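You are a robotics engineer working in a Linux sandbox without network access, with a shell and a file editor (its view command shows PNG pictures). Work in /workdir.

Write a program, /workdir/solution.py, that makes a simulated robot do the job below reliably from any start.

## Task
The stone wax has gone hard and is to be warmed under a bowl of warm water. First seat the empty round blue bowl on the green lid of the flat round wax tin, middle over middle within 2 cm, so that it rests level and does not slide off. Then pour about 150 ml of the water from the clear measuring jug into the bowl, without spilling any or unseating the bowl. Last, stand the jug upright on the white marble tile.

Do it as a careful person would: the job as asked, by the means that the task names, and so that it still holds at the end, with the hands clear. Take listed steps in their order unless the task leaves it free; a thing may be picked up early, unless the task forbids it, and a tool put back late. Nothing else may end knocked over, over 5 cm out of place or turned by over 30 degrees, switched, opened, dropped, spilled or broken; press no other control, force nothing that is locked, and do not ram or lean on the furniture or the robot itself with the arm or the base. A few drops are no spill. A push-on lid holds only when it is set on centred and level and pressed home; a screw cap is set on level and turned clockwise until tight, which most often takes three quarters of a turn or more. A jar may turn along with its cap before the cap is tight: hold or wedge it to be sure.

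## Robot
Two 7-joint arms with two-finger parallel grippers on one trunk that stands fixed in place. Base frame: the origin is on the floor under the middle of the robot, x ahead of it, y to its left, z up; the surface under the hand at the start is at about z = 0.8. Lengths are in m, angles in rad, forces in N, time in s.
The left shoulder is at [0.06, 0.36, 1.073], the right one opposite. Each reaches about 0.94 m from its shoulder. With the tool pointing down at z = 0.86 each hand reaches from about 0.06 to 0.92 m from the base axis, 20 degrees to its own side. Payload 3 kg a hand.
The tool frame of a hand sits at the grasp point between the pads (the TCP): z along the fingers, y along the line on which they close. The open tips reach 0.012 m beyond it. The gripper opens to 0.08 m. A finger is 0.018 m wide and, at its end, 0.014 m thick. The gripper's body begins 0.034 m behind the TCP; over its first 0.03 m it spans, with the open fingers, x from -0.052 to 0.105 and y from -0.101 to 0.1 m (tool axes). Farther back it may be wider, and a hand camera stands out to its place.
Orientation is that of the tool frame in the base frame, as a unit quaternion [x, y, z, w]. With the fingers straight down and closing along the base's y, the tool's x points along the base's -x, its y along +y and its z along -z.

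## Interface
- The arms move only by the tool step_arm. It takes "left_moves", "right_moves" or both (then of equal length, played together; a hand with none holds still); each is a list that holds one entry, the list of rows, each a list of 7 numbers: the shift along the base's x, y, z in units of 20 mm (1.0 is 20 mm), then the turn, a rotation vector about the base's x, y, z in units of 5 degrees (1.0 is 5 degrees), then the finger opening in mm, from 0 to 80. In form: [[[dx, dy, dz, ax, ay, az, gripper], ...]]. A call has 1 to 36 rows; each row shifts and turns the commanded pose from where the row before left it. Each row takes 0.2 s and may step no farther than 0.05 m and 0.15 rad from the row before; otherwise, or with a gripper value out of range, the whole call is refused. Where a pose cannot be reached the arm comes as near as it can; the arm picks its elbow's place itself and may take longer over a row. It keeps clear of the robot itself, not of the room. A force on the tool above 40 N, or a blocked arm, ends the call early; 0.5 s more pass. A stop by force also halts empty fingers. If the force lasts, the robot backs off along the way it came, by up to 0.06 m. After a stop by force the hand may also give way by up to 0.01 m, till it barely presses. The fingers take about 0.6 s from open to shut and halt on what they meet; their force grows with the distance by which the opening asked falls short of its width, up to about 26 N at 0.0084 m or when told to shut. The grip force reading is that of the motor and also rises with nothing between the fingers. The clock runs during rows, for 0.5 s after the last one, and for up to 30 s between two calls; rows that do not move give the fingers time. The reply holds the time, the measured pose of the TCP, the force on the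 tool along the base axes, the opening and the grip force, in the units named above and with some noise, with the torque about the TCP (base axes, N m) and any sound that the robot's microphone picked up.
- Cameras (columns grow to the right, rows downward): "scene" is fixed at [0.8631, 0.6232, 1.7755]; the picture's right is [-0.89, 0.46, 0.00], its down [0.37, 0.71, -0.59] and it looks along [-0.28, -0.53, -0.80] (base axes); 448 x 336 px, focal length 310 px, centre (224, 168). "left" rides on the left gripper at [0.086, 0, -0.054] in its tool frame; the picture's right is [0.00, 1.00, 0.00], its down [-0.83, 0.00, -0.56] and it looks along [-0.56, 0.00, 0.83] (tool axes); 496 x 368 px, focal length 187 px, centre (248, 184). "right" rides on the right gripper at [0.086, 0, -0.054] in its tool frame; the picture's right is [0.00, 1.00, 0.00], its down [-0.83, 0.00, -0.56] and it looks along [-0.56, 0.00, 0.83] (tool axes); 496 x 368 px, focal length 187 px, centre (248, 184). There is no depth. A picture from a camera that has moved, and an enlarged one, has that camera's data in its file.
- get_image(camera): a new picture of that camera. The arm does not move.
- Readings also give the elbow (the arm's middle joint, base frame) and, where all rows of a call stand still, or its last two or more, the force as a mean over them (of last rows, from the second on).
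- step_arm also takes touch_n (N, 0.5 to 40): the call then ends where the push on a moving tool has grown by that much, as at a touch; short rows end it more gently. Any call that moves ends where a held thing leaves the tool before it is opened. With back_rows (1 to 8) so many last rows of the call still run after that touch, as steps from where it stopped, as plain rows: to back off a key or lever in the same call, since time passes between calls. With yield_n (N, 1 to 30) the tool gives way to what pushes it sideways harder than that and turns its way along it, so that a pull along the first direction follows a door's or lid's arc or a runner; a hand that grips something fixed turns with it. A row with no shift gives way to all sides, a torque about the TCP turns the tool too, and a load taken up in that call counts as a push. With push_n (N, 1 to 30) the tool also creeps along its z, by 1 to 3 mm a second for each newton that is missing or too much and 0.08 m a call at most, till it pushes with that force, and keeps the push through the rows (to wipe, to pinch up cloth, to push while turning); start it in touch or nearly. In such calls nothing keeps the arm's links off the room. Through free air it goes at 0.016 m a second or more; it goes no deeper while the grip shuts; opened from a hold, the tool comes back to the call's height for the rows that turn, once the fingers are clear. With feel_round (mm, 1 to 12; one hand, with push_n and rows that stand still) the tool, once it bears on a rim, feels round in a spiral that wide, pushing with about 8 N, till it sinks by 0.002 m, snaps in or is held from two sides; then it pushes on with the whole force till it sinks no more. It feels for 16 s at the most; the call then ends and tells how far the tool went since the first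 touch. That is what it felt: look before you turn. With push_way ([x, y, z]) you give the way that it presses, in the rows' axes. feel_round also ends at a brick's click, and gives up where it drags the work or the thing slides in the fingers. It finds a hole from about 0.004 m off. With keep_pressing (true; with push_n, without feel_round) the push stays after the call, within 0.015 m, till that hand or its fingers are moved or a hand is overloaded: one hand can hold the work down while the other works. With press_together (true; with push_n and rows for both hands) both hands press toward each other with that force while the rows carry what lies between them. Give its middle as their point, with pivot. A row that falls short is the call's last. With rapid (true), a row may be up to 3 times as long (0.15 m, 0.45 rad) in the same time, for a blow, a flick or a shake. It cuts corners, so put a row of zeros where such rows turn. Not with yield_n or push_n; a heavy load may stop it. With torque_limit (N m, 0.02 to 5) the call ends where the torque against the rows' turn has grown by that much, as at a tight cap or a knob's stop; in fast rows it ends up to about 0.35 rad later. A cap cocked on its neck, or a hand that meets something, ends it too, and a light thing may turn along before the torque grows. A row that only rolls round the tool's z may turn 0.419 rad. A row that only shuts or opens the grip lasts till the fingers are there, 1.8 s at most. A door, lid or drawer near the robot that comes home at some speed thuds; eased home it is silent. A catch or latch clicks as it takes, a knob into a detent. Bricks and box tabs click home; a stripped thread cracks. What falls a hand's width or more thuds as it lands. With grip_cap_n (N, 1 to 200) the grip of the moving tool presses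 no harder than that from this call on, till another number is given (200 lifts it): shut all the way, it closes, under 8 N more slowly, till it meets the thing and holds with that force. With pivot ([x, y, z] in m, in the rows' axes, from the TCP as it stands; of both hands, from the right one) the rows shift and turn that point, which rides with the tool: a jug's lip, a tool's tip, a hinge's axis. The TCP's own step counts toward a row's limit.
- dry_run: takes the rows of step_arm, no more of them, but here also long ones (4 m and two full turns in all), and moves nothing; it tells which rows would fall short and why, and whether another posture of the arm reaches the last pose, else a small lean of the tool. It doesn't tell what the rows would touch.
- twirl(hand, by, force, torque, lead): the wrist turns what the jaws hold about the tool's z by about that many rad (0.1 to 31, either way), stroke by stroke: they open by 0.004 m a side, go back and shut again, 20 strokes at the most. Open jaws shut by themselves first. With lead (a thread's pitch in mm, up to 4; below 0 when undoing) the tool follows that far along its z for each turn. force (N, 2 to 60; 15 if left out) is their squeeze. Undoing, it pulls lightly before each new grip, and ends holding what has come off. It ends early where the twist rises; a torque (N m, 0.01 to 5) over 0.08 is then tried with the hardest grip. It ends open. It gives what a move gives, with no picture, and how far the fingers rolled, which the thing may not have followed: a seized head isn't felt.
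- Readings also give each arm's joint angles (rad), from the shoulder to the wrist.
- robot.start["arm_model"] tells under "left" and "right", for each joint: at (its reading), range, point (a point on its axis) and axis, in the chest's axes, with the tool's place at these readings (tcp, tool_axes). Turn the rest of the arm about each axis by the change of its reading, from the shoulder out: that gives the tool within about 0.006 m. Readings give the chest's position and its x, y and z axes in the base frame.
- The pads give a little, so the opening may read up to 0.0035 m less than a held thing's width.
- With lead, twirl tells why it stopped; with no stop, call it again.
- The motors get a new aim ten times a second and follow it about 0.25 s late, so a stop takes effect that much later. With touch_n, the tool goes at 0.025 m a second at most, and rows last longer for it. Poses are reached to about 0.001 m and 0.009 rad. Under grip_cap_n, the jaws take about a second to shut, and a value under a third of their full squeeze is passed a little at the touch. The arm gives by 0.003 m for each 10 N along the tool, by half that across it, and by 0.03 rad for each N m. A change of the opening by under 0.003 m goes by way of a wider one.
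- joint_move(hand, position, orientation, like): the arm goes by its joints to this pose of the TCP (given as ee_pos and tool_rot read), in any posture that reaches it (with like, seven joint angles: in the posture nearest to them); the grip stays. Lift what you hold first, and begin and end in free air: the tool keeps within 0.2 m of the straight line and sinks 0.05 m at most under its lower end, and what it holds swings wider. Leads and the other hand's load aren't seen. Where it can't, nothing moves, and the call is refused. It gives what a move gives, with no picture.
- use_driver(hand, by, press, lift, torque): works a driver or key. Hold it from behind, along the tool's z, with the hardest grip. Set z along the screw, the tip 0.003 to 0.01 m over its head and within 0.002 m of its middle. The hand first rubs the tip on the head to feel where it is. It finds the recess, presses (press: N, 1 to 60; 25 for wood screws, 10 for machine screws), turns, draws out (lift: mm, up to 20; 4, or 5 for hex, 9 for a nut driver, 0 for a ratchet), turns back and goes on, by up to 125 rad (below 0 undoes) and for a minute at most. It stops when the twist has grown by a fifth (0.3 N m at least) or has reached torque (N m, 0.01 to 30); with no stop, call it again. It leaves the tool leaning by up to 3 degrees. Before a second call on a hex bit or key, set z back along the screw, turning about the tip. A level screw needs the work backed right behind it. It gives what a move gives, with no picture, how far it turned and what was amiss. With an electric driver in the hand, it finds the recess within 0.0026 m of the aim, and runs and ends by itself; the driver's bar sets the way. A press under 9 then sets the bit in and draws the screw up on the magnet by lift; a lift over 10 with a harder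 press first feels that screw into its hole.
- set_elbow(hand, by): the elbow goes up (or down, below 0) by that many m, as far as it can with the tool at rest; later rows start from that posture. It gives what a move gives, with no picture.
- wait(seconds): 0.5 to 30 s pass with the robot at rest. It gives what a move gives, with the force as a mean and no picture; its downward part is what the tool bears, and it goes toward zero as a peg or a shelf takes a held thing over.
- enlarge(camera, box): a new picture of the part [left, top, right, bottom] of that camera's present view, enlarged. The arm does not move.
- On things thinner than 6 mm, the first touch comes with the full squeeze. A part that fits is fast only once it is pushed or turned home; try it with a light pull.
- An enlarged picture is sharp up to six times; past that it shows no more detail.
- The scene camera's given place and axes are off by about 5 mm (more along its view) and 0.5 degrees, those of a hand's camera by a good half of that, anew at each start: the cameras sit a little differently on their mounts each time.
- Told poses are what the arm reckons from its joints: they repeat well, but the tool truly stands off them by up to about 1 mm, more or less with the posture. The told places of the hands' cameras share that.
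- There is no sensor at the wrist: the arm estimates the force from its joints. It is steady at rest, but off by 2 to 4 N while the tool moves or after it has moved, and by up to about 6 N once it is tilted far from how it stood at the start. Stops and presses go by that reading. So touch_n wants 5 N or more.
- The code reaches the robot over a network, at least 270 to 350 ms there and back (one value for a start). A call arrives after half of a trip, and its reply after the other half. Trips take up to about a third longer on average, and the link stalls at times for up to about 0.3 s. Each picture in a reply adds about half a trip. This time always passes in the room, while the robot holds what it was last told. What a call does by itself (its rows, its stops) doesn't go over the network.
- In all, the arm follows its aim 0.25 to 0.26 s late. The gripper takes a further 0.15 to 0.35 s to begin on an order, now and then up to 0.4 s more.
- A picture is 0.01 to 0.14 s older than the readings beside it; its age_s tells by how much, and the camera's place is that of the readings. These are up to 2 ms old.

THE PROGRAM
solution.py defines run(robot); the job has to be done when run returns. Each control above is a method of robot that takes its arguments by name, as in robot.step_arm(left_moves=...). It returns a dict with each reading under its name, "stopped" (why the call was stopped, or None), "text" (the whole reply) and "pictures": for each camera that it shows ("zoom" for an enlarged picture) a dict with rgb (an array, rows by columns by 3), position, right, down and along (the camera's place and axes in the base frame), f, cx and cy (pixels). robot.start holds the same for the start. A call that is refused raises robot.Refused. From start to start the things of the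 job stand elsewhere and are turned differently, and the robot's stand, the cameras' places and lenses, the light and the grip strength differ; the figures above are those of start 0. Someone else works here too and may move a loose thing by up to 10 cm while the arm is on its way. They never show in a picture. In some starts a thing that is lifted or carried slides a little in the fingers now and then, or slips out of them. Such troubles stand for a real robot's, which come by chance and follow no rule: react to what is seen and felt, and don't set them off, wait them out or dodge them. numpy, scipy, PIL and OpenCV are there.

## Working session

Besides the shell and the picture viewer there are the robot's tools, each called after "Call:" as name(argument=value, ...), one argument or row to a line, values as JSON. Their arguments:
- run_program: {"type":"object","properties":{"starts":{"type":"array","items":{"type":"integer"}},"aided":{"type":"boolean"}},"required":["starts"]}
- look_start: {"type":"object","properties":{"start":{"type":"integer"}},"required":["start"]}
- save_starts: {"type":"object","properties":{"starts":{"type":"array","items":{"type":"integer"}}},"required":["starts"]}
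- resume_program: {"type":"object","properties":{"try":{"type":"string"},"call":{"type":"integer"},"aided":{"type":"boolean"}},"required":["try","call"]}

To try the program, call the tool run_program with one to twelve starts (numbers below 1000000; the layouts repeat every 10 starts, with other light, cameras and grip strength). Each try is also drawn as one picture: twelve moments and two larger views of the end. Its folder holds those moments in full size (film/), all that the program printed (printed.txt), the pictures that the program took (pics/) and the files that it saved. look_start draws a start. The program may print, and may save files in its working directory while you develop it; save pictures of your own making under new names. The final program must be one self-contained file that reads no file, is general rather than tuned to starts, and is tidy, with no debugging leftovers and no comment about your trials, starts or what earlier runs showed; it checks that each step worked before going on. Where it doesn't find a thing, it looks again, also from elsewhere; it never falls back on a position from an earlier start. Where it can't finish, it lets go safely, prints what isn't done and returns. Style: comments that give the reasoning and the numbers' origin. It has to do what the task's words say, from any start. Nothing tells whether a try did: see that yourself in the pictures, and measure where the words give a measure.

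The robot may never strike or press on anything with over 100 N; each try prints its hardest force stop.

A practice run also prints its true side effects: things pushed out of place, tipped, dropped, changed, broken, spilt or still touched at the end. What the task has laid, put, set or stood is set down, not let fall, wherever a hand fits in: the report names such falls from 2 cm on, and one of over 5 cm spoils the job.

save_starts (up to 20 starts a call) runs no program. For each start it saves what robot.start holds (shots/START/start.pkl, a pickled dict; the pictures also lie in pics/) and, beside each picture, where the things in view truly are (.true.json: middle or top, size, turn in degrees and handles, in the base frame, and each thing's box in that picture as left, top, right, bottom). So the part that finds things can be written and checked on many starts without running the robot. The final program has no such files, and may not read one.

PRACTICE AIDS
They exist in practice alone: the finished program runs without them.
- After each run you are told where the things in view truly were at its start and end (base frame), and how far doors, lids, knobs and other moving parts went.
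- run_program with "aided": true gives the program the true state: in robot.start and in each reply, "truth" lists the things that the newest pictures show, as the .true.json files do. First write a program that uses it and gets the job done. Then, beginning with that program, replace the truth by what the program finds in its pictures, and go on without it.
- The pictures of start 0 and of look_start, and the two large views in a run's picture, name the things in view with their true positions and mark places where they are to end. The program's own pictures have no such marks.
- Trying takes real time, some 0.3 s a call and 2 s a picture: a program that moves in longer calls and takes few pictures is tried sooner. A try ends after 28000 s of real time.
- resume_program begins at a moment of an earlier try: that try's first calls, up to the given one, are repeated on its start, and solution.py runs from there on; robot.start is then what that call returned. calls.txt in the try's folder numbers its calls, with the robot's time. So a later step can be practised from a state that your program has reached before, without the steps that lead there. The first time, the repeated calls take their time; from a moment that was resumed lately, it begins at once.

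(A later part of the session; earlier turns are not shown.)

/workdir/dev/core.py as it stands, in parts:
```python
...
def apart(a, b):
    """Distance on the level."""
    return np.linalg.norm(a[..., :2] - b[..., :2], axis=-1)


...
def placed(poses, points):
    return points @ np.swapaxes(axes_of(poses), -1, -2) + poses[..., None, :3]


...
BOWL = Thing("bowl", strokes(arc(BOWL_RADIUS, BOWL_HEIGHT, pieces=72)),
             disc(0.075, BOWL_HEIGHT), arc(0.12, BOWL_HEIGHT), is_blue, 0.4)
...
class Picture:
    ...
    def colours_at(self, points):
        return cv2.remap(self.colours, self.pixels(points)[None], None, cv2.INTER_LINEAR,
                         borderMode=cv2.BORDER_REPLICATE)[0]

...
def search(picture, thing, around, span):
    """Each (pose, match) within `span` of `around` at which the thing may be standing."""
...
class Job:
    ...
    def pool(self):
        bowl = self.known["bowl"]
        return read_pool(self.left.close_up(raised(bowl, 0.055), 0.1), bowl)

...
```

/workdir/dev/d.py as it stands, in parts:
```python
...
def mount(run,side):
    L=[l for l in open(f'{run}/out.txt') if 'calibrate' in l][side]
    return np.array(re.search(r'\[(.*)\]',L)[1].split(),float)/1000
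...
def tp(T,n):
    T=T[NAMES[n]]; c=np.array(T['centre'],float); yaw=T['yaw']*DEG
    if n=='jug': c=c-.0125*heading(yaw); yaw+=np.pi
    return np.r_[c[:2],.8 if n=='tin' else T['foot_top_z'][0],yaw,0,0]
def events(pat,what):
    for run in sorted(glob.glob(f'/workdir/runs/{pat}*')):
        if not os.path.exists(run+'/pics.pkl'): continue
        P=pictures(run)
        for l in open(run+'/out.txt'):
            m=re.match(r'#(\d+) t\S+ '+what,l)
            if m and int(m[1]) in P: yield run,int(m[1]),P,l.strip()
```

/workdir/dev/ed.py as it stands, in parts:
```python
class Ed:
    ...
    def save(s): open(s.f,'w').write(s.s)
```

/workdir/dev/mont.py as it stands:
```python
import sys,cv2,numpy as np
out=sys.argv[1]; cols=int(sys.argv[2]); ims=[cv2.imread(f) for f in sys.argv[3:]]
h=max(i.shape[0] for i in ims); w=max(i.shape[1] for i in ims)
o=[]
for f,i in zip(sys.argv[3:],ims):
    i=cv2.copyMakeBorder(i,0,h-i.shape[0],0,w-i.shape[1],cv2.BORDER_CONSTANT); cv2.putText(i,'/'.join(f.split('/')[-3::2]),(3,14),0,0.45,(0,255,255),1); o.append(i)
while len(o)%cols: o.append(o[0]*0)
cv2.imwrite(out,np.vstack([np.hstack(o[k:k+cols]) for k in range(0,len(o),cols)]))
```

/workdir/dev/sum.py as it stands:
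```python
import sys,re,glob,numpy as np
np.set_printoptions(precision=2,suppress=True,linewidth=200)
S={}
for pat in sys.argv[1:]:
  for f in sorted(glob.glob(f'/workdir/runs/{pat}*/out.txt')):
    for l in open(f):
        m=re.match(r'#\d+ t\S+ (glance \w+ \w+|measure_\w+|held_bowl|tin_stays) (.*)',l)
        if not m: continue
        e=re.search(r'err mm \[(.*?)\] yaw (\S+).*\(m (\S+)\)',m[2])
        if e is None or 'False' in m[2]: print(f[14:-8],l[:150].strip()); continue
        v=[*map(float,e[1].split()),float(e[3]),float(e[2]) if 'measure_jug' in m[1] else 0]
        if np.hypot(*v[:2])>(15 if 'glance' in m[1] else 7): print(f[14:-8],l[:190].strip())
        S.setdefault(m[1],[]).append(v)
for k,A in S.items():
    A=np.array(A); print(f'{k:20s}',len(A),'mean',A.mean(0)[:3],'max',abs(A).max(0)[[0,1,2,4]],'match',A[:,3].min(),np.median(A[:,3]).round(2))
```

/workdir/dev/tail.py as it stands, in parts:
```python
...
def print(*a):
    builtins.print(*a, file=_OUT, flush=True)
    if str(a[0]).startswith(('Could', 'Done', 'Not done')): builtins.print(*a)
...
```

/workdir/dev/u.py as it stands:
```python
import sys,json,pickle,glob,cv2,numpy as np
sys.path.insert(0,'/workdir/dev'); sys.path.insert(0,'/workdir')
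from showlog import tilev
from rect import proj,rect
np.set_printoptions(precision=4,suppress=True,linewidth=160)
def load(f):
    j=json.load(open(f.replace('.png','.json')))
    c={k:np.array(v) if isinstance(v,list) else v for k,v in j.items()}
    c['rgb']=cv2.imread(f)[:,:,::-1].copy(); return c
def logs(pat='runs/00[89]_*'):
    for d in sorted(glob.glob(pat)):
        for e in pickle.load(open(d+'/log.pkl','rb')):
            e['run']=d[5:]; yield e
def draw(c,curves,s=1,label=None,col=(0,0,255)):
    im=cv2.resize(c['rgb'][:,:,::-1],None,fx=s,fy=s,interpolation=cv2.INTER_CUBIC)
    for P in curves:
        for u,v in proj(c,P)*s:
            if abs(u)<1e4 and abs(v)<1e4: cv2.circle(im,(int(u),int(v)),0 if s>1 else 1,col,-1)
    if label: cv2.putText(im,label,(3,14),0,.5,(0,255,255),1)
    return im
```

```bash
cd /workdir; awk '/SLIP/{p=1} p' runs/031_start29/out.txt | cut -c1-170 | sed 's/ q7.*stopped in/ STOP/; s/ q7.*//' | head -130 | grep -v "> let_go\|> release\|> check\|> take"
```

```text
SLIP 1 0.5
   #51 t84.3 right rows 20 [ 0.6771 -0.1946  0.9464] F [ 0.6  0.4 -6.2] w 0.0032
   #52 t86.0 right rows 2 [ 0.6775 -0.1945  0.9467] F [ 2.5 -0.4 -3.5] w 0.0088
   #53 t87.6 right rows 2 [ 0.6774 -0.1948  0.9469] F [ 3.2 -0.8 -1. ] w 0.0032
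after drop holds True
   #54 t92.5 right rows 20 [ 0.7189 -0.2578  0.9479] F [-0.9 -0.6 -1.3] w 0.0032
#56 t92.5 level_in_hand 0.0279 (m 0.53)
Could not pour the water: the jug has slid too far in the fingers.
   #57 t97.2 left rows 13 [0.4495 0.5008 1.1503] F [0.  1.4 1. ] w 0.0797
   #58 t102.3 right rows 21 [ 0.6692 -0.2046  0.9474] F [2.3 1.1 0.9] w 0.0032
   #59 t107.3 right rows 21 [ 0.6366 -0.1307  0.9466] F [ 0.4 -1.3  2.8] w 0.0031
   #60 t108.6 right rows 26 [ 0.6364 -0.1306  0.9466] F [ 2.2 -0.7  1. ] w 0.0031 STOP row 2 (right hand): the force on the tool changed by as much as was
   #61 t110.3 right rows 2 [ 0.6365 -0.1306  0.9466] F [ 2.  -0.3 -0.1] w 0.0301
   #62 t112.5 right rows 7 [ 0.6383 -0.1258  1.0163] F [ 0.4 -0.4 -3.5] w 0.0301
   #63 t118.2 right rows 24 [ 0.4515 -0.5003  1.1504] F [ 2.2  1.5 -1.5] w 0.0301
#63 t118.2 > pour_the_water 
   #65 t122.0 left rows 13 [0.6145 0.2245 1.1583] F [-0.3  0.5 -0.1] w 0.0797
   #67 t125.6 right rows 11 [ 0.614  -0.185   1.0959] F [-0.4 -0.4 -0.8] w 0.0301
#68 t125.6 glance right jug [ 0.6155 -0.1865  0.8   ] lean 0.0 | err mm [-0.9 -4.3  0. ] yaw -84 true tilt 0.0 (m 0.86)
#69 t125.6 measure_jug [ 0.6188 -0.1851  0.8   ] lean 0.0 | err mm [ 2.4 -2.9  0. ] yaw -0 true tilt 0.0 level 0.038 (m 0.82)
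   #71 t133.0 right rows 23 [ 0.6388 -0.1289  0.9845] F [ 2.9 -0.2  0.9] w 0.0301
#72 t133.0 glance right jug [ 0.614  -0.1869  0.8   ] lean 0.0 | err mm [-2.3 -4.6  0. ] yaw 96 true tilt 0.0 (m 0.69)
#72 t133.0 > pinch right
   #73 t135.3 right rows 3 [ 0.6385 -0.1293  0.97  ] F [ 2.1 -1.3 -0.1] w 0.0301
   #74 t138.9 right rows 14 [ 0.6371 -0.1323  0.915 ] F [ 1.  -0.2 -0.6] w 0.0301
   #75 t140.6 right rows 2 [ 0.6367 -0.1323  0.9155] F [ 1.4 -1.4 -0.1] w 0.0029
#77 t140.6 level_in_hand 0.0452 (m 0.80)
   #78 t143.5 right rows 4 [ 0.6365 -0.1322  0.9448] F [ 2.2  0.2 -6.6] w 0.0029
#80 t143.5 level_in_hand 0.0426 (m 0.80)
#80 t143.5 follow_slide depth 0.0274 (m 0.80)
   #81 t149.7 right rows 21 [ 0.67   -0.2077  0.947 ] F [ 1.8  0.3 -5.1] w 0.0029
   #82 t154.9 right rows 21 [ 0.7189 -0.2604  0.9483] F [ 0.3  1.  -5.1] w 0.0029
#84 t154.9 level_in_hand 0.0459 (m 0.87)
#84 t154.9 follow_slide depth 0.0280 (m 0.87)
   #85 t159.8 right rows 13 [ 0.7456 -0.2895  0.9488] F [ 0.9 -0.4 -5.3] w 0.0029
#87 t159.8 level_in_hand 0.0448 (m 0.87)
#87 t159.8 follow_slide depth 0.0276 (m 0.87)
#88 t159.8 glance left bowl [ 0.6958 -0.002   0.832 ] lean 0.0 | err mm [-2.2 -2.   1. ] yaw 23 true tilt 0.0 (m 0.82)
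#89 t159.8 measure_bowl [ 0.6975 -0.0022  0.832 ] lean 0.0 | err mm [-0.5 -2.2  1. ] yaw -87 true tilt 0.0 (m 0.92)
   #91 t169.2 right rows 27 [ 0.789  -0.1184  1.0417] F [ 1.8 -0.3 -7.6] w 0.0029
   #92 t174.7 right rows 23 [ 0.7298 -0.233   0.9698] F [ 1.1 -0.9 -5. ] w 0.0029
   #93 t176.8 right rows 6 [ 0.7459 -0.2908  0.9485] F [ 0.6 -0.8 -3.7] w 0.0029
#94 t176.8 glance left bowl [ 0.6961 -0.0021  0.832 ] lean 0.0 | err mm [-1.9 -2.1  1. ] yaw 23 true tilt 0.0 (m 0.82)
#95 t176.8 measure_bowl [ 0.6978 -0.0025  0.832 ] lean 0.0 | err mm [-0.2 -2.5  1. ] yaw -87 true tilt 0.0 (m 0.93)
#95 t176.8 > stand_the_jug 
#96 t176.8 place_on_tile [ 0.8961 -0.1763] off 0.000 (m 0.93)
SLIP 0 0.9
   #97 t180.0 right rows 3 [ 0.7459 -0.2905  0.9486] F [ 0.6 -0.8 -4.2] w 0.0029
   #98 t181.8 right rows 2 [ 0.7459 -0.2908  0.949 ] F [ 2.  -2.5 -0.3] w 0.0101
   #99 t183.2 right rows 2 [ 0.7457 -0.2911  0.9491] F [ 0.2 -0.4 -1.6] w 0.0043
after drop holds True
   #100 t184.7 right rows 3 [ 0.7457 -0.2911  0.949 ] F [ 0.3 -0.2 -1.7] w 0.0043
#102 t184.7 level_in_hand 0.0272 (m 0.67)
Could not stand the jug: the jug has slid too far in the fingers.
   #103 t189.3 left rows 13 [0.4495 0.501  1.1497] F [0.6 0.1 0.4] w 0.0797
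   #104 t195.3 right rows 26 [ 0.6836 -0.2242  0.9465] F [ 3.4 -1.6 -1. ] w 0.004
   #105 t202.1 right rows 26 [ 0.6376 -0.1341  0.9441] F [ 0.3 -1.9  0.6] w 0.004
   #106 t203.7 right rows 26 [ 0.6376 -0.1331  0.9412] F [ 0.7  0.7 -2.1] w 0.004 STOP row 4 (right hand): the force on the tool changed by as much as was
   #107 t205.1 right rows 25 [ 0.6371 -0.1344  0.941 ] F [ 1.1 -1.  -0.2] w 0.004 STOP row 3 (right hand): the force on the tool changed by as much as was
   #108 t207.5 right rows 2 [ 0.6371 -0.1345  0.94  ] F [ 1.4 -2.1  0.1] w 0.0301
   #109 t209.8 right rows 7 [ 0.6383 -0.1303  1.0099] F [ 1.1 -0.3 -0.2] w 0.0301
   #110 t215.6 right rows 25 [ 0.4506 -0.4991  1.1493] F [ 2.7 -0.5 -0.5] w 0.0301
#110 t215.6 > stand_the_jug 
#111 t215.6 glance right tile [ 0.8964 -0.1723  0.8   ] lean 0.0 | err mm [ 9.4 -0.3  0. ] yaw -91 true tilt 0.0 (m 0.72)
   #113 t220.0 right rows 11 [ 0.6178 -0.1848  1.0942] F [ 0.7 -3.  -0.6] w 0.0301
#114 t220.0 glance right jug [ 0.6184 -0.1892  0.8   ] lean 0.0 | err mm [-0.8 -3.9  0. ] yaw -84 true tilt 0.0 (m 0.86)
#115 t220.0 measure_jug [ 0.6208 -0.1877  0.8   ] lean 0.0 | err mm [ 1.6 -2.4  0. ] yaw 1 true tilt 0.0 level 0.038 (m 0.80)
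   #117 t227.2 right rows 23 [ 0.6409 -0.1302  0.9832] F [ 0.9 -0.5 -0.4] w 0.0301
#118 t227.2 glance right jug [ 0.6162 -0.1886  0.8   ] lean 0.0 | err mm [-2.9 -3.3  0. ] yaw 97 true tilt 0.0 (m 0.75)
#118 t227.2 > pinch right
   #119 t229.3 right rows 3 [ 0.6412 -0.1308  0.9681] F [ 0.6 -0.1  0.7] w 0.0301
   #120 t233.1 right rows 14 [ 0.6399 -0.1336  0.9139] F [ 0.9  1.5 -0.4] w 0.0301
   #121 t234.7 right rows 2 [ 0.6401 -0.1336  0.9147] F [3.6 1.  1. ] w 0.0029
#123 t234.7 level_in_hand 0.0455 (m 0.80)
#124 t234.7 place_on_tile [ 0.8964 -0.1723] off 0.000 (m 0.80)
   #125 t237.9 right rows 4 [ 0.6395 -0.1338  0.9437] F [ 1.3 -0.6 -5.5] w 0.0029
#127 t237.9 level_in_hand 0.0419 (m 0.80)
#127 t237.9 follow_slide depth 0.0263 (m 0.80)
   #128 t244.3 right rows 22 [ 0.6882 -0.1684  0.9454] F [ 0.9  0.1 -4.7] w 0.0029
   #129 t249.6 right rows 22 [ 0.7541 -0.1761  0.9473] F [-0.1  0.9 -6. ] w 0.0029
#131 t249.6 level_in_hand 0.0465 (m 0.85)
#131 t249.6 follow_slide depth 0.0273 (m 0.85)
   #132 t257.3 right rows 27 [ 0.8406 -0.186   0.9469] F [ 0.4 -0.2 -5.7] w 0.0029
#133 t257.3 glance right tile [ 0.8862 -0.1744  0.8   ] lean 0.0 | err mm [-0.8 -2.4  0. ] yaw -91 true tilt 0.0 (m 0.72)
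#133 t257.3 > set_jug_down 
   #134 t261.5 right rows 10 [ 0.8418 -0.1861  0.9234] F [ 1.7 -0.8 -3.5] w 0.0029 STOP row 9 (right hand): the force on the tool changed by as much as was 
   #135 t262.9 right rows 3 [ 0.8412 -0.1856  0.9234] F [ 1.5  0.8 -3.9] w 0.0029 STOP row 3 (right hand): the force on the tool changed by as much as was 
   #136 t264.5 right rows 2 [ 0.8416 -0.1861  0.9231] F [ 0.8 -0.3 -1.1] w 0.0299
   #137 t266.8 right rows 7 [ 0.8371 -0.1866  0.9928] F [ 3.2 -0.3 -1.6] w 0.0299
#138 t266.8 glance right jug [ 0.8929 -0.1732  0.809 ] lean 0.0 | err mm [ 0.4 -0.4  0. ] yaw 92 true tilt 0.0 (m 0.77)
#139 t266.8 glance right tile [ 0.8858 -0.1729  0.8   ] lean 0.0 | err mm [-1.2 -0.9  0. ] yaw -92 true tilt 0.0 (m 0.80)
#140 t266.8 glance left bowl [0.7028 0.0203 0.832 ] lean 0.0 | err mm [-7.2  0.3  1. ] yaw 14 true tilt 0.0 (m 0.67)
#141 t266.8 measure_bowl [0.7136 0.011  0.832 ] lean 0.0 | err mm [ 3.6 -9.   1. ] yaw -111 true tilt 0.0 (m 0.80)
   #143 t274.3 right rows 16 [ 0.4501 -0.5014  1.1488] F [ 2.2  1.4 -0.4] w 0.0299
   #144 t278.6 left rows 16 [0.7109 0.013  1.1275] F [0.1 0.8 0.2] w 0.0797
#145 t278.6 glance left bowl [0.7089 0.0209 0.832 ] lean 0.0 | err mm [-1.1  0.9  1. ] yaw 40 true tilt 0.0 (m 0.94)
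#146 t278.6 measure_bowl [0.7096 0.0208 0.832 ] lean 0.0 | err mm [-0.4  0.8  1. ] yaw -111 true tilt 0.0 (m 0.94)
Could not check the bowl: the bowl does not sit level on the middle of the lid.
   #147 t284.1 left rows 16 [0.4493 0.5005 1.1506] F [0.6 0.7 0. ] w 0.0797
   #148 t285.6 right rows 3 [ 0.45  -0.501  1.149] F [ 0.3 -0.7 -0.9] w 0.0299
#148 t285.6 > seat_the_bowl 
#149 t285.6 glance left bowl [0.7012 0.0214 0.832 ] lean 0.0 | err mm [-8.8  1.4  1. ] yaw 14 true tilt 0.0 (m 0.67)
   #151 t290.4 right rows 14 [ 0.4813 -0.0817  1.0004] F [ 2.4 -0.1 -1.8] w 0.0299
   #152 t294.1 right rows 14 [ 0.4496 -0.501   1.1491] F [ 1.7 -1.2 -1.9] w 0.0299
   #153 t299.1 left rows 21 [0.6063 0.0722 0.9674] F [0.3 0.7 0. ] w 0.0301
#154 t299.1 glance left bowl [0.7109 0.0195 0.832 ] lean 0.0 | err mm [ 0.9 -0.5  1. ] yaw 8 true tilt 0.0 (m 0.85)
#155 t299.1 measure_bowl [0.7109 0.0192 0.832 ] lean 0.0 | err mm [ 0.9 -0.8  1. ] yaw -111 true tilt 0.0 (m 0.88)
#155 t299.1 > pinch left
   #156 t302.2 left rows 3 [0.6222 0.0672 0.9393] F [ 0.5  1.7 -0.8] w 0.0301
   #157 t305.8 left rows 14 [0.6338 0.0616 0.8859] F [ 0.4  0.  -0.4] w 0.0301
   #158 t307.5 left rows 2 [0.6338 0.0615 0.8873] F [ 1.8 -0.3  2. ] w 0.0029
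   #159 t309.6 left rows 6 [0.6338 0.0611 0.9354] F [ 0.6  0.5 -2.3] w 0.0029
   #160 t313.6 left rows 16 [0.6169 0.2237 0.9033] F [ 1.4  1.5 -1.9] w 0.0029
   #162 t317.8 right rows 14 [ 0.4815 -0.0819  1.0002] F [ 1.   0.2 -1.1] w 0.0299
#163 t317.8 glance right tin [ 0.701  -0.0009  0.8   ] lean 0.0 | err mm [ 6.  -0.9  0. ] yaw -70 true tilt 0.0 (m 0.77)
```

```bash
cd /workdir; ls runs/031_start43/pics/*.png | sed 's/.*\///' | tr '\n' ' '; python3 dev/mont.py dev/m.png 3 $(ls runs/031_start43/pics/*{left,zoom}.png | sort | sed -n '5,10p')
```

```text
000_left.png 000_right.png 000_scene.png 002_right.png 005_left.png 006_left.png 007_right.png 012_left.png 014_zoom.png 027_left.png 028_right.png 034_left.png 035_zoom.png 040_left.png 041_right.png 050_left.png 051_right.png 056_left.png 057_zoom.png 063_left.png 064_right.png 070_left.png 071_zoom.png 076_left.png 077_right.png 082_left.png 083_zoom.png 089_left.png 090_right.png 095_left.png 096_zoom.png 101_left.png 102_right.png 
```

View /workdir/dev/m.png

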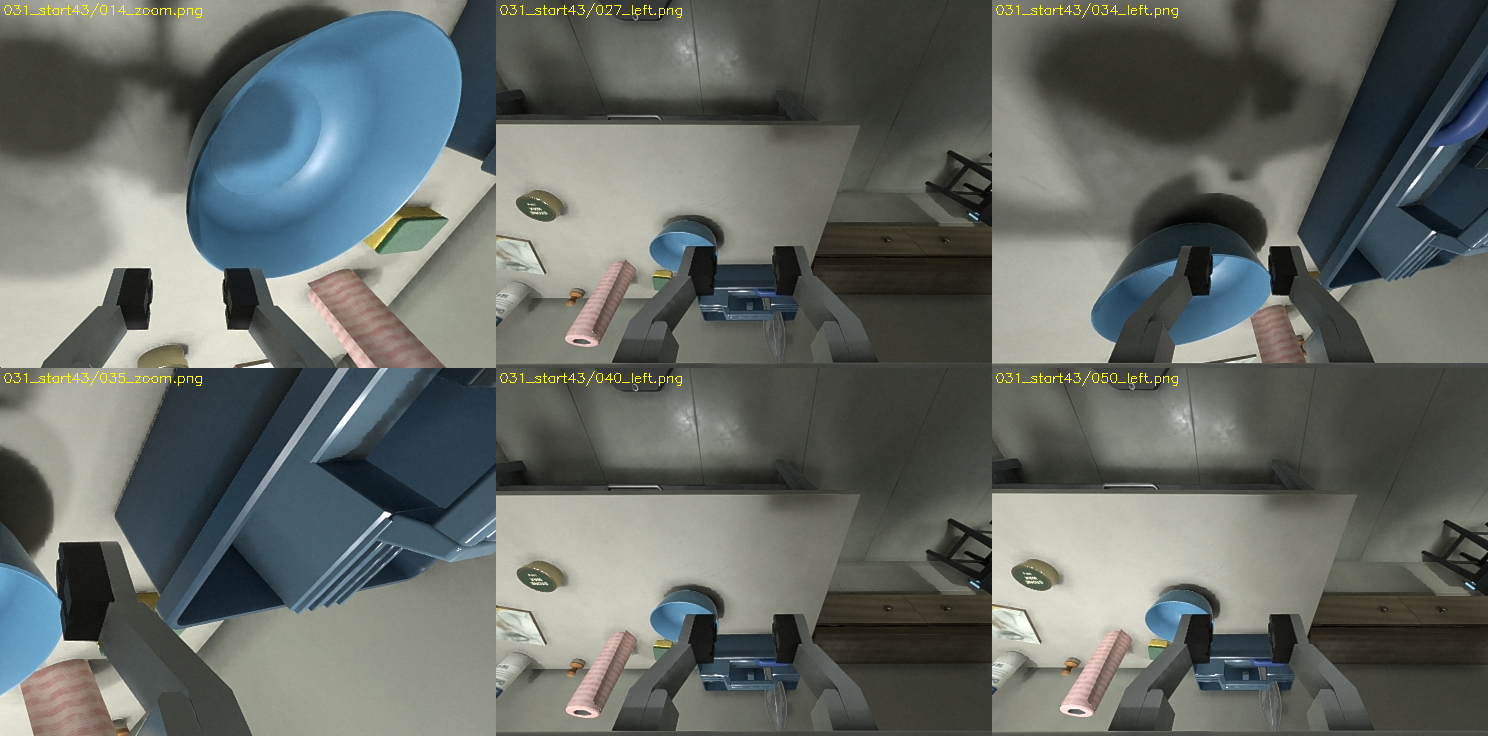

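```bash
cd /workdir; cat dev/d.py; cat dev/t9.py | head -60; ls -d runs/0* | wc -l; ls shots | wc -l; nproc; python3 dev/sum.py 02 03 | tail -12
```

```text
import sys; sys.path.insert(0,'/workdir/dev')
from u import *; import core; from core import *
import re,os
NAMES = {'bowl': 'water bowl', 'tin': 'wax tin lid', 'jug': 'measuring jug', 'tile': 'marble floor tile'}
def mount(run,side):
    L=[l for l in open(f'{run}/out.txt') if 'calibrate' in l][side]
    return np.array(re.search(r'\[(.*)\]',L)[1].split(),float)/1000
def pictures(run):
    """call number -> (file, camera, truth so far)"""
    P=[p for p in pickle.load(open(run+'/pics.pkl','rb')) if p[0]>0]
    F=[f for f in sorted(glob.glob(run+'/pics/*.png')) if not os.path.basename(f).startswith('000')]
    T={}; out={}
    assert len(P)==len(F),(len(P),len(F))
    for (n,k,pos,t),f in zip(P,F):
        T.update(t); out[n]=(f,k,dict(T))
    return out
def tp(T,n):
    T=T[NAMES[n]]; c=np.array(T['centre'],float); yaw=T['yaw']*DEG
    if n=='jug': c=c-.0125*heading(yaw); yaw+=np.pi
    return np.r_[c[:2],.8 if n=='tin' else T['foot_top_z'][0],yaw,0,0]
def events(pat,what):
    for run in sorted(glob.glob(f'/workdir/runs/{pat}*')):
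        if not os.path.exists(run+'/pics.pkl'): continue
        P=pictures(run)
        for l in open(run+'/out.txt'):
            m=re.match(r'#(\d+) t\S+ '+what,l)
            if m and int(m[1]) in P: yield run,int(m[1]),P,l.strip()
from d import *
A=[]
for run,n,P,l in events('0[12][89 1]','measure_tin'):
    f,k,T=P[n]; t=tp(T,'tin'); p=Picture(load(f),mount(run,1)); t[3]=bearing(p.eye-t[:3]); q,m=fitted([p],TIN.outline,t,slack(.012)); o=[]
    for r2,n2,P2,l2 in events(run.split('/')[-1],'tin_stays'):
        p=Picture(load(P[n2][0]),mount(run,1)); q2,m2=fitted([p],COVERED_TIN,q,slack(.008)); o+=[apart(q,q2)*1e3,m2]
    print(run[-11:],np.round([apart(q,t)*1e3,m,*o],2))
B=[]
for run,n,P,l in events('0[12][89 1]','pool'):
    f,k,T=P[n]; p=Picture(load(f),mount(run,0)); r=read_pool(p,np.r_[tp(T,'bowl')[:3],0,0,0]); B.append(None if r is None else round(r))
print(B)
121
20
2
031_start43 #73 t155.1 glance left bowl [1.0145 0.4624 0.832 ] lean 0.0 | err mm [190.5 128.4  32. ] yaw -83 true tilt 0.0 (m 0.54)
031_start43 #74 t155.1 measure_bowl [1.018  0.4542 0.8313] lean 8.7 | err mm [194.  120.2  31.3] yaw -83 true tilt 0.0 (m 0.60)
031_start43 #78 t166.7 glance left bowl [1.0339 0.4435 0.832 ] lean 0.0 | err mm [209.9 109.5  32. ] yaw -64 true tilt 0.0 (m 0.45)
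glance right jug     220 mean [-0.93  0.15  0.25] max [26.1 13.2 10.   0. ] match 0.4 0.67
measure_jug          81 mean [-1.87 -0.23  0.57] max [ 8.1  5.5 10.   3. ] match 0.33 0.63
glance right tin     119 mean [1.86 1.23 0.  ] max [9.8 5.4 0.  0. ] match 0.65 0.77
glance left bowl     329 mean [6.98 4.14 8.32] max [249.4 177.7  60.    0. ] match 0.4 0.82
measure_bowl         235 mean [ 6.64 -0.38  4.61] max [280.2 164.2  64.4   0. ] match 0.52 0.84
measure_tin          60 mean [ 1.11 -0.14  0.  ] max [6.3 2.1 0.  0. ] match 0.69 0.86
held_bowl            117 mean [0.48 0.48 3.76] max [ 6.7  5.4 11.3  0. ] match 0.52 0.59
tin_stays            87 mean [ 0.62 -0.31  0.  ] max [5.6 3.2 0.  0. ] match 0.34 0.59
glance right tile    70 mean [ 1.74 -0.51  0.  ] max [21.5 11.3  0.   0. ] match 0.46 0.66
```

```bash
cd /workdir/dev; cat > t10.py <<'EOF'
from d import *
import multiprocessing as mp
def feats(p,pose):
    i=p.colours_at(placed(pose,BOWL.inside)); o=p.colours_at(placed(pose,BOWL.outside))
    bi=i[:,2]-i[:,0]; bo=o[:,2]-o[:,0]
    blue=i[bi>.3]
    return [(bi>.3).mean(),(bo>.3).mean(),np.percentile(i[:,2],75)-np.percentile(p.colours[::4,::4,2],90), np.percentile(i[:,2],75)-np.percentile(o[:,2],75),np.median(bi)]
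def one(a):
    run,n,f,T=a
    p=Picture(load(f),mount(run,0)); t=tp(T,'bowl'); out=[]
    C=search(p,BOWL,np.r_[t[:2],.8],.14)+search(p,BOWL,np.array([1.0,.5,.8]),.14)
    for pose,m in C:
        if m>.36: out.append([apart(pose,t)<.04,m,*feats(p,pose),T['water bowl']['tilt'],pose[0],pose[1],int(run.split('/')[-1][:3]),int(run.split('start')[-1]),n])
    return out
jobs=[]
for pat in ('02[2-8]','03'):
  for run,n,P,l in events(pat,'(glance left bowl|survey bowl)'):
    f,k,T=P[n]
    if 'water bowl' in T and k=='left': jobs.append((run,n,f,T))
print(len(jobs))
with mp.Pool(2) as pool: R=np.array([x for o in pool.map(one,jobs) for x in o],float)
np.save('bowlfeat.npy',R)
np.set_printoptions(precision=2,suppress=True,linewidth=200)
for name,S in (('true',R[R[:,0]==1]),('false',R[R[:,0]==0])):
    print(name,len(S))
    for q in (0,1,5,25,50,75,95,99,100): print(q,np.percentile(S[:,1:7],q,axis=0))
EOF
time python3 t10.py
```

```text
388
true 1811
0 [ 0.36  0.51  0.   -0.61 -0.54  0.36]
1 [ 0.36  0.67  0.   -0.4  -0.26  0.4 ]
5 [ 0.38  0.79  0.   -0.18 -0.16  0.43]
25 [ 0.45  0.92  0.   -0.09 -0.07  0.51]
50 [ 0.53  0.97  0.   -0.03 -0.01  0.55]
75 [0.69 1.   0.12 0.04 0.05 0.62]
95 [0.88 1.   0.31 0.11 0.11 0.66]
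99 [0.94 1.   0.35 0.15 0.23 0.71]
100 [0.98 1.   0.41 0.19 0.38 0.73]
false 737
0 [ 0.36  0.26  0.   -0.92 -0.69 -0.05]
1 [ 0.36  0.37  0.   -0.88 -0.58  0.26]
5 [ 0.37  0.54  0.   -0.7  -0.44  0.31]
25 [ 0.39  0.72  0.14 -0.52 -0.12  0.38]
50 [ 0.42  0.87  0.27 -0.11 -0.01  0.47]
75 [0.47 0.97 0.39 0.05 0.05 0.56]
95 [0.63 1.   0.51 0.11 0.12 0.65]
99 [0.72 1.   0.63 0.14 0.24 0.69]
100 [0.8  1.   0.67 0.16 0.28 0.73]
real	1m8.479s
user	2m11.904s
sys	0m2.089s
```

```bash
cd /workdir/dev; sed -i 's/out.append(\[apart(pose,t)<.04,m/out.append([apart(pose,t),m/' t10.py; python3 - <<'EOF'
s=open('/workdir/dev/t10.py').read()
i=s.index("for name,S in")
s=s[:i]
open('/workdir/dev/t10.py','w').write(s)
EOF
python3 t10.py; cat > t11.py <<'EOF'
import numpy as np
R=np.load('bowlfeat.npy'); np.set_printoptions(precision=2,suppress=True,linewidth=200)
keys={tuple(r[-3:]) for r in R}
T=np.array([max((r for r in R if tuple(r[-3:])==k and r[0]<.05),key=lambda r:r[1],default=np.zeros(R.shape[1])) for k in keys]); print('none',(T[:,1]==0).sum()); T=T[T[:,1]>0]
F=R[R[:,0]>.15]
for name,S in (('true',T),('caddy',F)):
    print(name,len(S))
    for q in (0,1,5,25,50,75,95,99,100): print(q,np.percentile(S[:,1:7],q,axis=0))
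print(T[np.argsort(T[:,1])[:14]]); print(T[np.argsort(T[:,4])[:6]]); print(F[np.argsort(F[:,4])[-8:]])
EOF
python3 t11.py
```

```text
388
none 18
true 355
0 [ 0.37  0.67  0.   -0.59 -0.45  0.41]
1 [ 0.4   0.73  0.   -0.42 -0.21  0.42]
5 [ 0.52  0.87  0.   -0.15 -0.15  0.43]
25 [ 0.75  0.95  0.   -0.08 -0.06  0.51]
50 [ 0.82  0.97  0.   -0.03 -0.01  0.56]
75 [0.87 1.   0.04 0.04 0.04 0.62]
95 [0.94 1.   0.18 0.08 0.12 0.66]
99 [0.95 1.   0.29 0.09 0.21 0.72]
100 [0.98 1.   0.39 0.16 0.33 0.73]
caddy 274
0 [ 0.36  0.26  0.02 -0.92 -0.68  0.26]
1 [ 0.36  0.34  0.04 -0.91 -0.6   0.27]
5 [ 0.37  0.44  0.1  -0.87 -0.5   0.29]
25 [ 0.38  0.62  0.24 -0.65 -0.24  0.32]
50 [ 0.4   0.77  0.35 -0.56 -0.11  0.36]
75 [ 0.44  0.9   0.45 -0.5   0.05  0.4 ]
95 [ 0.49  1.    0.6  -0.4   0.16  0.48]
99 [ 0.52  1.    0.65 -0.16  0.24  0.55]
100 [ 0.53  1.    0.67 -0.16  0.28  0.55]
[[  0.02   0.37   0.77   0.1   -0.01  -0.03   0.5   20.     0.58   0.07  24.    31.    47.  ]
 [  0.01   0.39   0.97   0.14  -0.07   0.06   0.6   19.     0.67   0.04  24.    28.    39.  ]
 [  0.02   0.39   0.85   0.02  -0.01   0.01   0.52  18.     0.8    0.08  24.    22.    48.  ]
 [  0.01   0.39   0.9    0.14   0.16   0.07   0.48  18.     0.8    0.06  24.    22.    31.  ]
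 [  0.01   0.41   0.92   0.04  -0.02   0.05   0.53  21.     0.63  -0.04  23.    26.    31.  ]
 [  0.01   0.42   1.     0.39   0.04   0.05   0.61  19.     0.67   0.05  24.    28.    36.  ]
 [  0.02   0.42   0.87   0.06  -0.06   0.04   0.55  22.     0.56   0.01  23.    20.    31.  ]
 [  0.01   0.45   0.9    0.08  -0.08   0.05   0.53  21.     0.61  -0.04  23.    22.    31.  ]
 [  0.04   0.45   0.77   0.    -0.02  -0.02   0.65  21.     0.59  -0.13  23.    25.    30.  ]
 [  0.01   0.46   1.     0.39   0.02   0.09   0.62   0.     0.69  -0.05  30.    43.   166.  ]
 [  0.01   0.47   0.97   0.2    0.04  -0.03   0.51   0.     0.69  -0.05  28.    53.   134.  ]
 [  0.03   0.48   1.     0.18  -0.03  -0.04   0.56  21.     0.67  -0.05  23.    26.    49.  ]
 [  0.01   0.48   0.97   0.    -0.03   0.1    0.62  20.     0.62  -0.09  23.    28.    30.  ]
 [  0.03   0.5    1.     0.16  -0.05  -0.03   0.56  21.     0.67  -0.05  23.    26.    55.  ]]
[[ 0.    0.91  0.97  0.   -0.59 -0.45  0.52  0.    0.74  0.47 24.   20.   14.  ]
 [ 0.    0.95  1.    0.   -0.43 -0.2   0.61  0.    0.55  0.3  23.   25.    4.  ]
 [ 0.    0.95  1.    0.   -0.42 -0.2   0.61  0.    0.55  0.3  24.   25.    4.  ]
 [ 0.    0.95  1.    0.   -0.42 -0.2   0.61  0.    0.55  0.3  23.   25.    5.  ]
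 [ 0.    0.94  1.    0.   -0.42 -0.19  0.61  0.    0.55  0.3  24.   25.    5.  ]
 [ 0.    0.9   1.    0.   -0.35 -0.15  0.42  0.    0.55  0.31 22.   95.    4.  ]]
[[  0.47   0.39   0.69   0.35  -0.35   0.24   0.32   0.     1.15   0.49  25.    46.    26.  ]
 [  0.59   0.37   0.82   0.45  -0.35   0.1    0.42   0.     1.14   0.37  30.    58.   117.  ]
 [  0.47   0.39   0.77   0.31  -0.34   0.26   0.33   0.     1.15   0.49  25.    46.    27.  ]
 [  0.16   0.4    1.     0.35  -0.17  -0.1    0.55  21.     0.77  -0.09  24.    26.    74.  ]
 [  0.17   0.44   1.     0.35  -0.16  -0.08   0.55  21.     0.77  -0.1   24.    26.    74.  ]
 [  0.2    0.4    1.     0.43  -0.16  -0.09   0.54  21.     0.78  -0.12  24.    26.    42.  ]
 [  0.18   0.4    1.     0.35  -0.16  -0.05   0.54  21.     0.77  -0.1   24.    26.    74.  ]
 [  0.18   0.4    1.     0.35  -0.16  -0.08   0.55  21.     0.78  -0.1   24.    26.    74.  ]]
```

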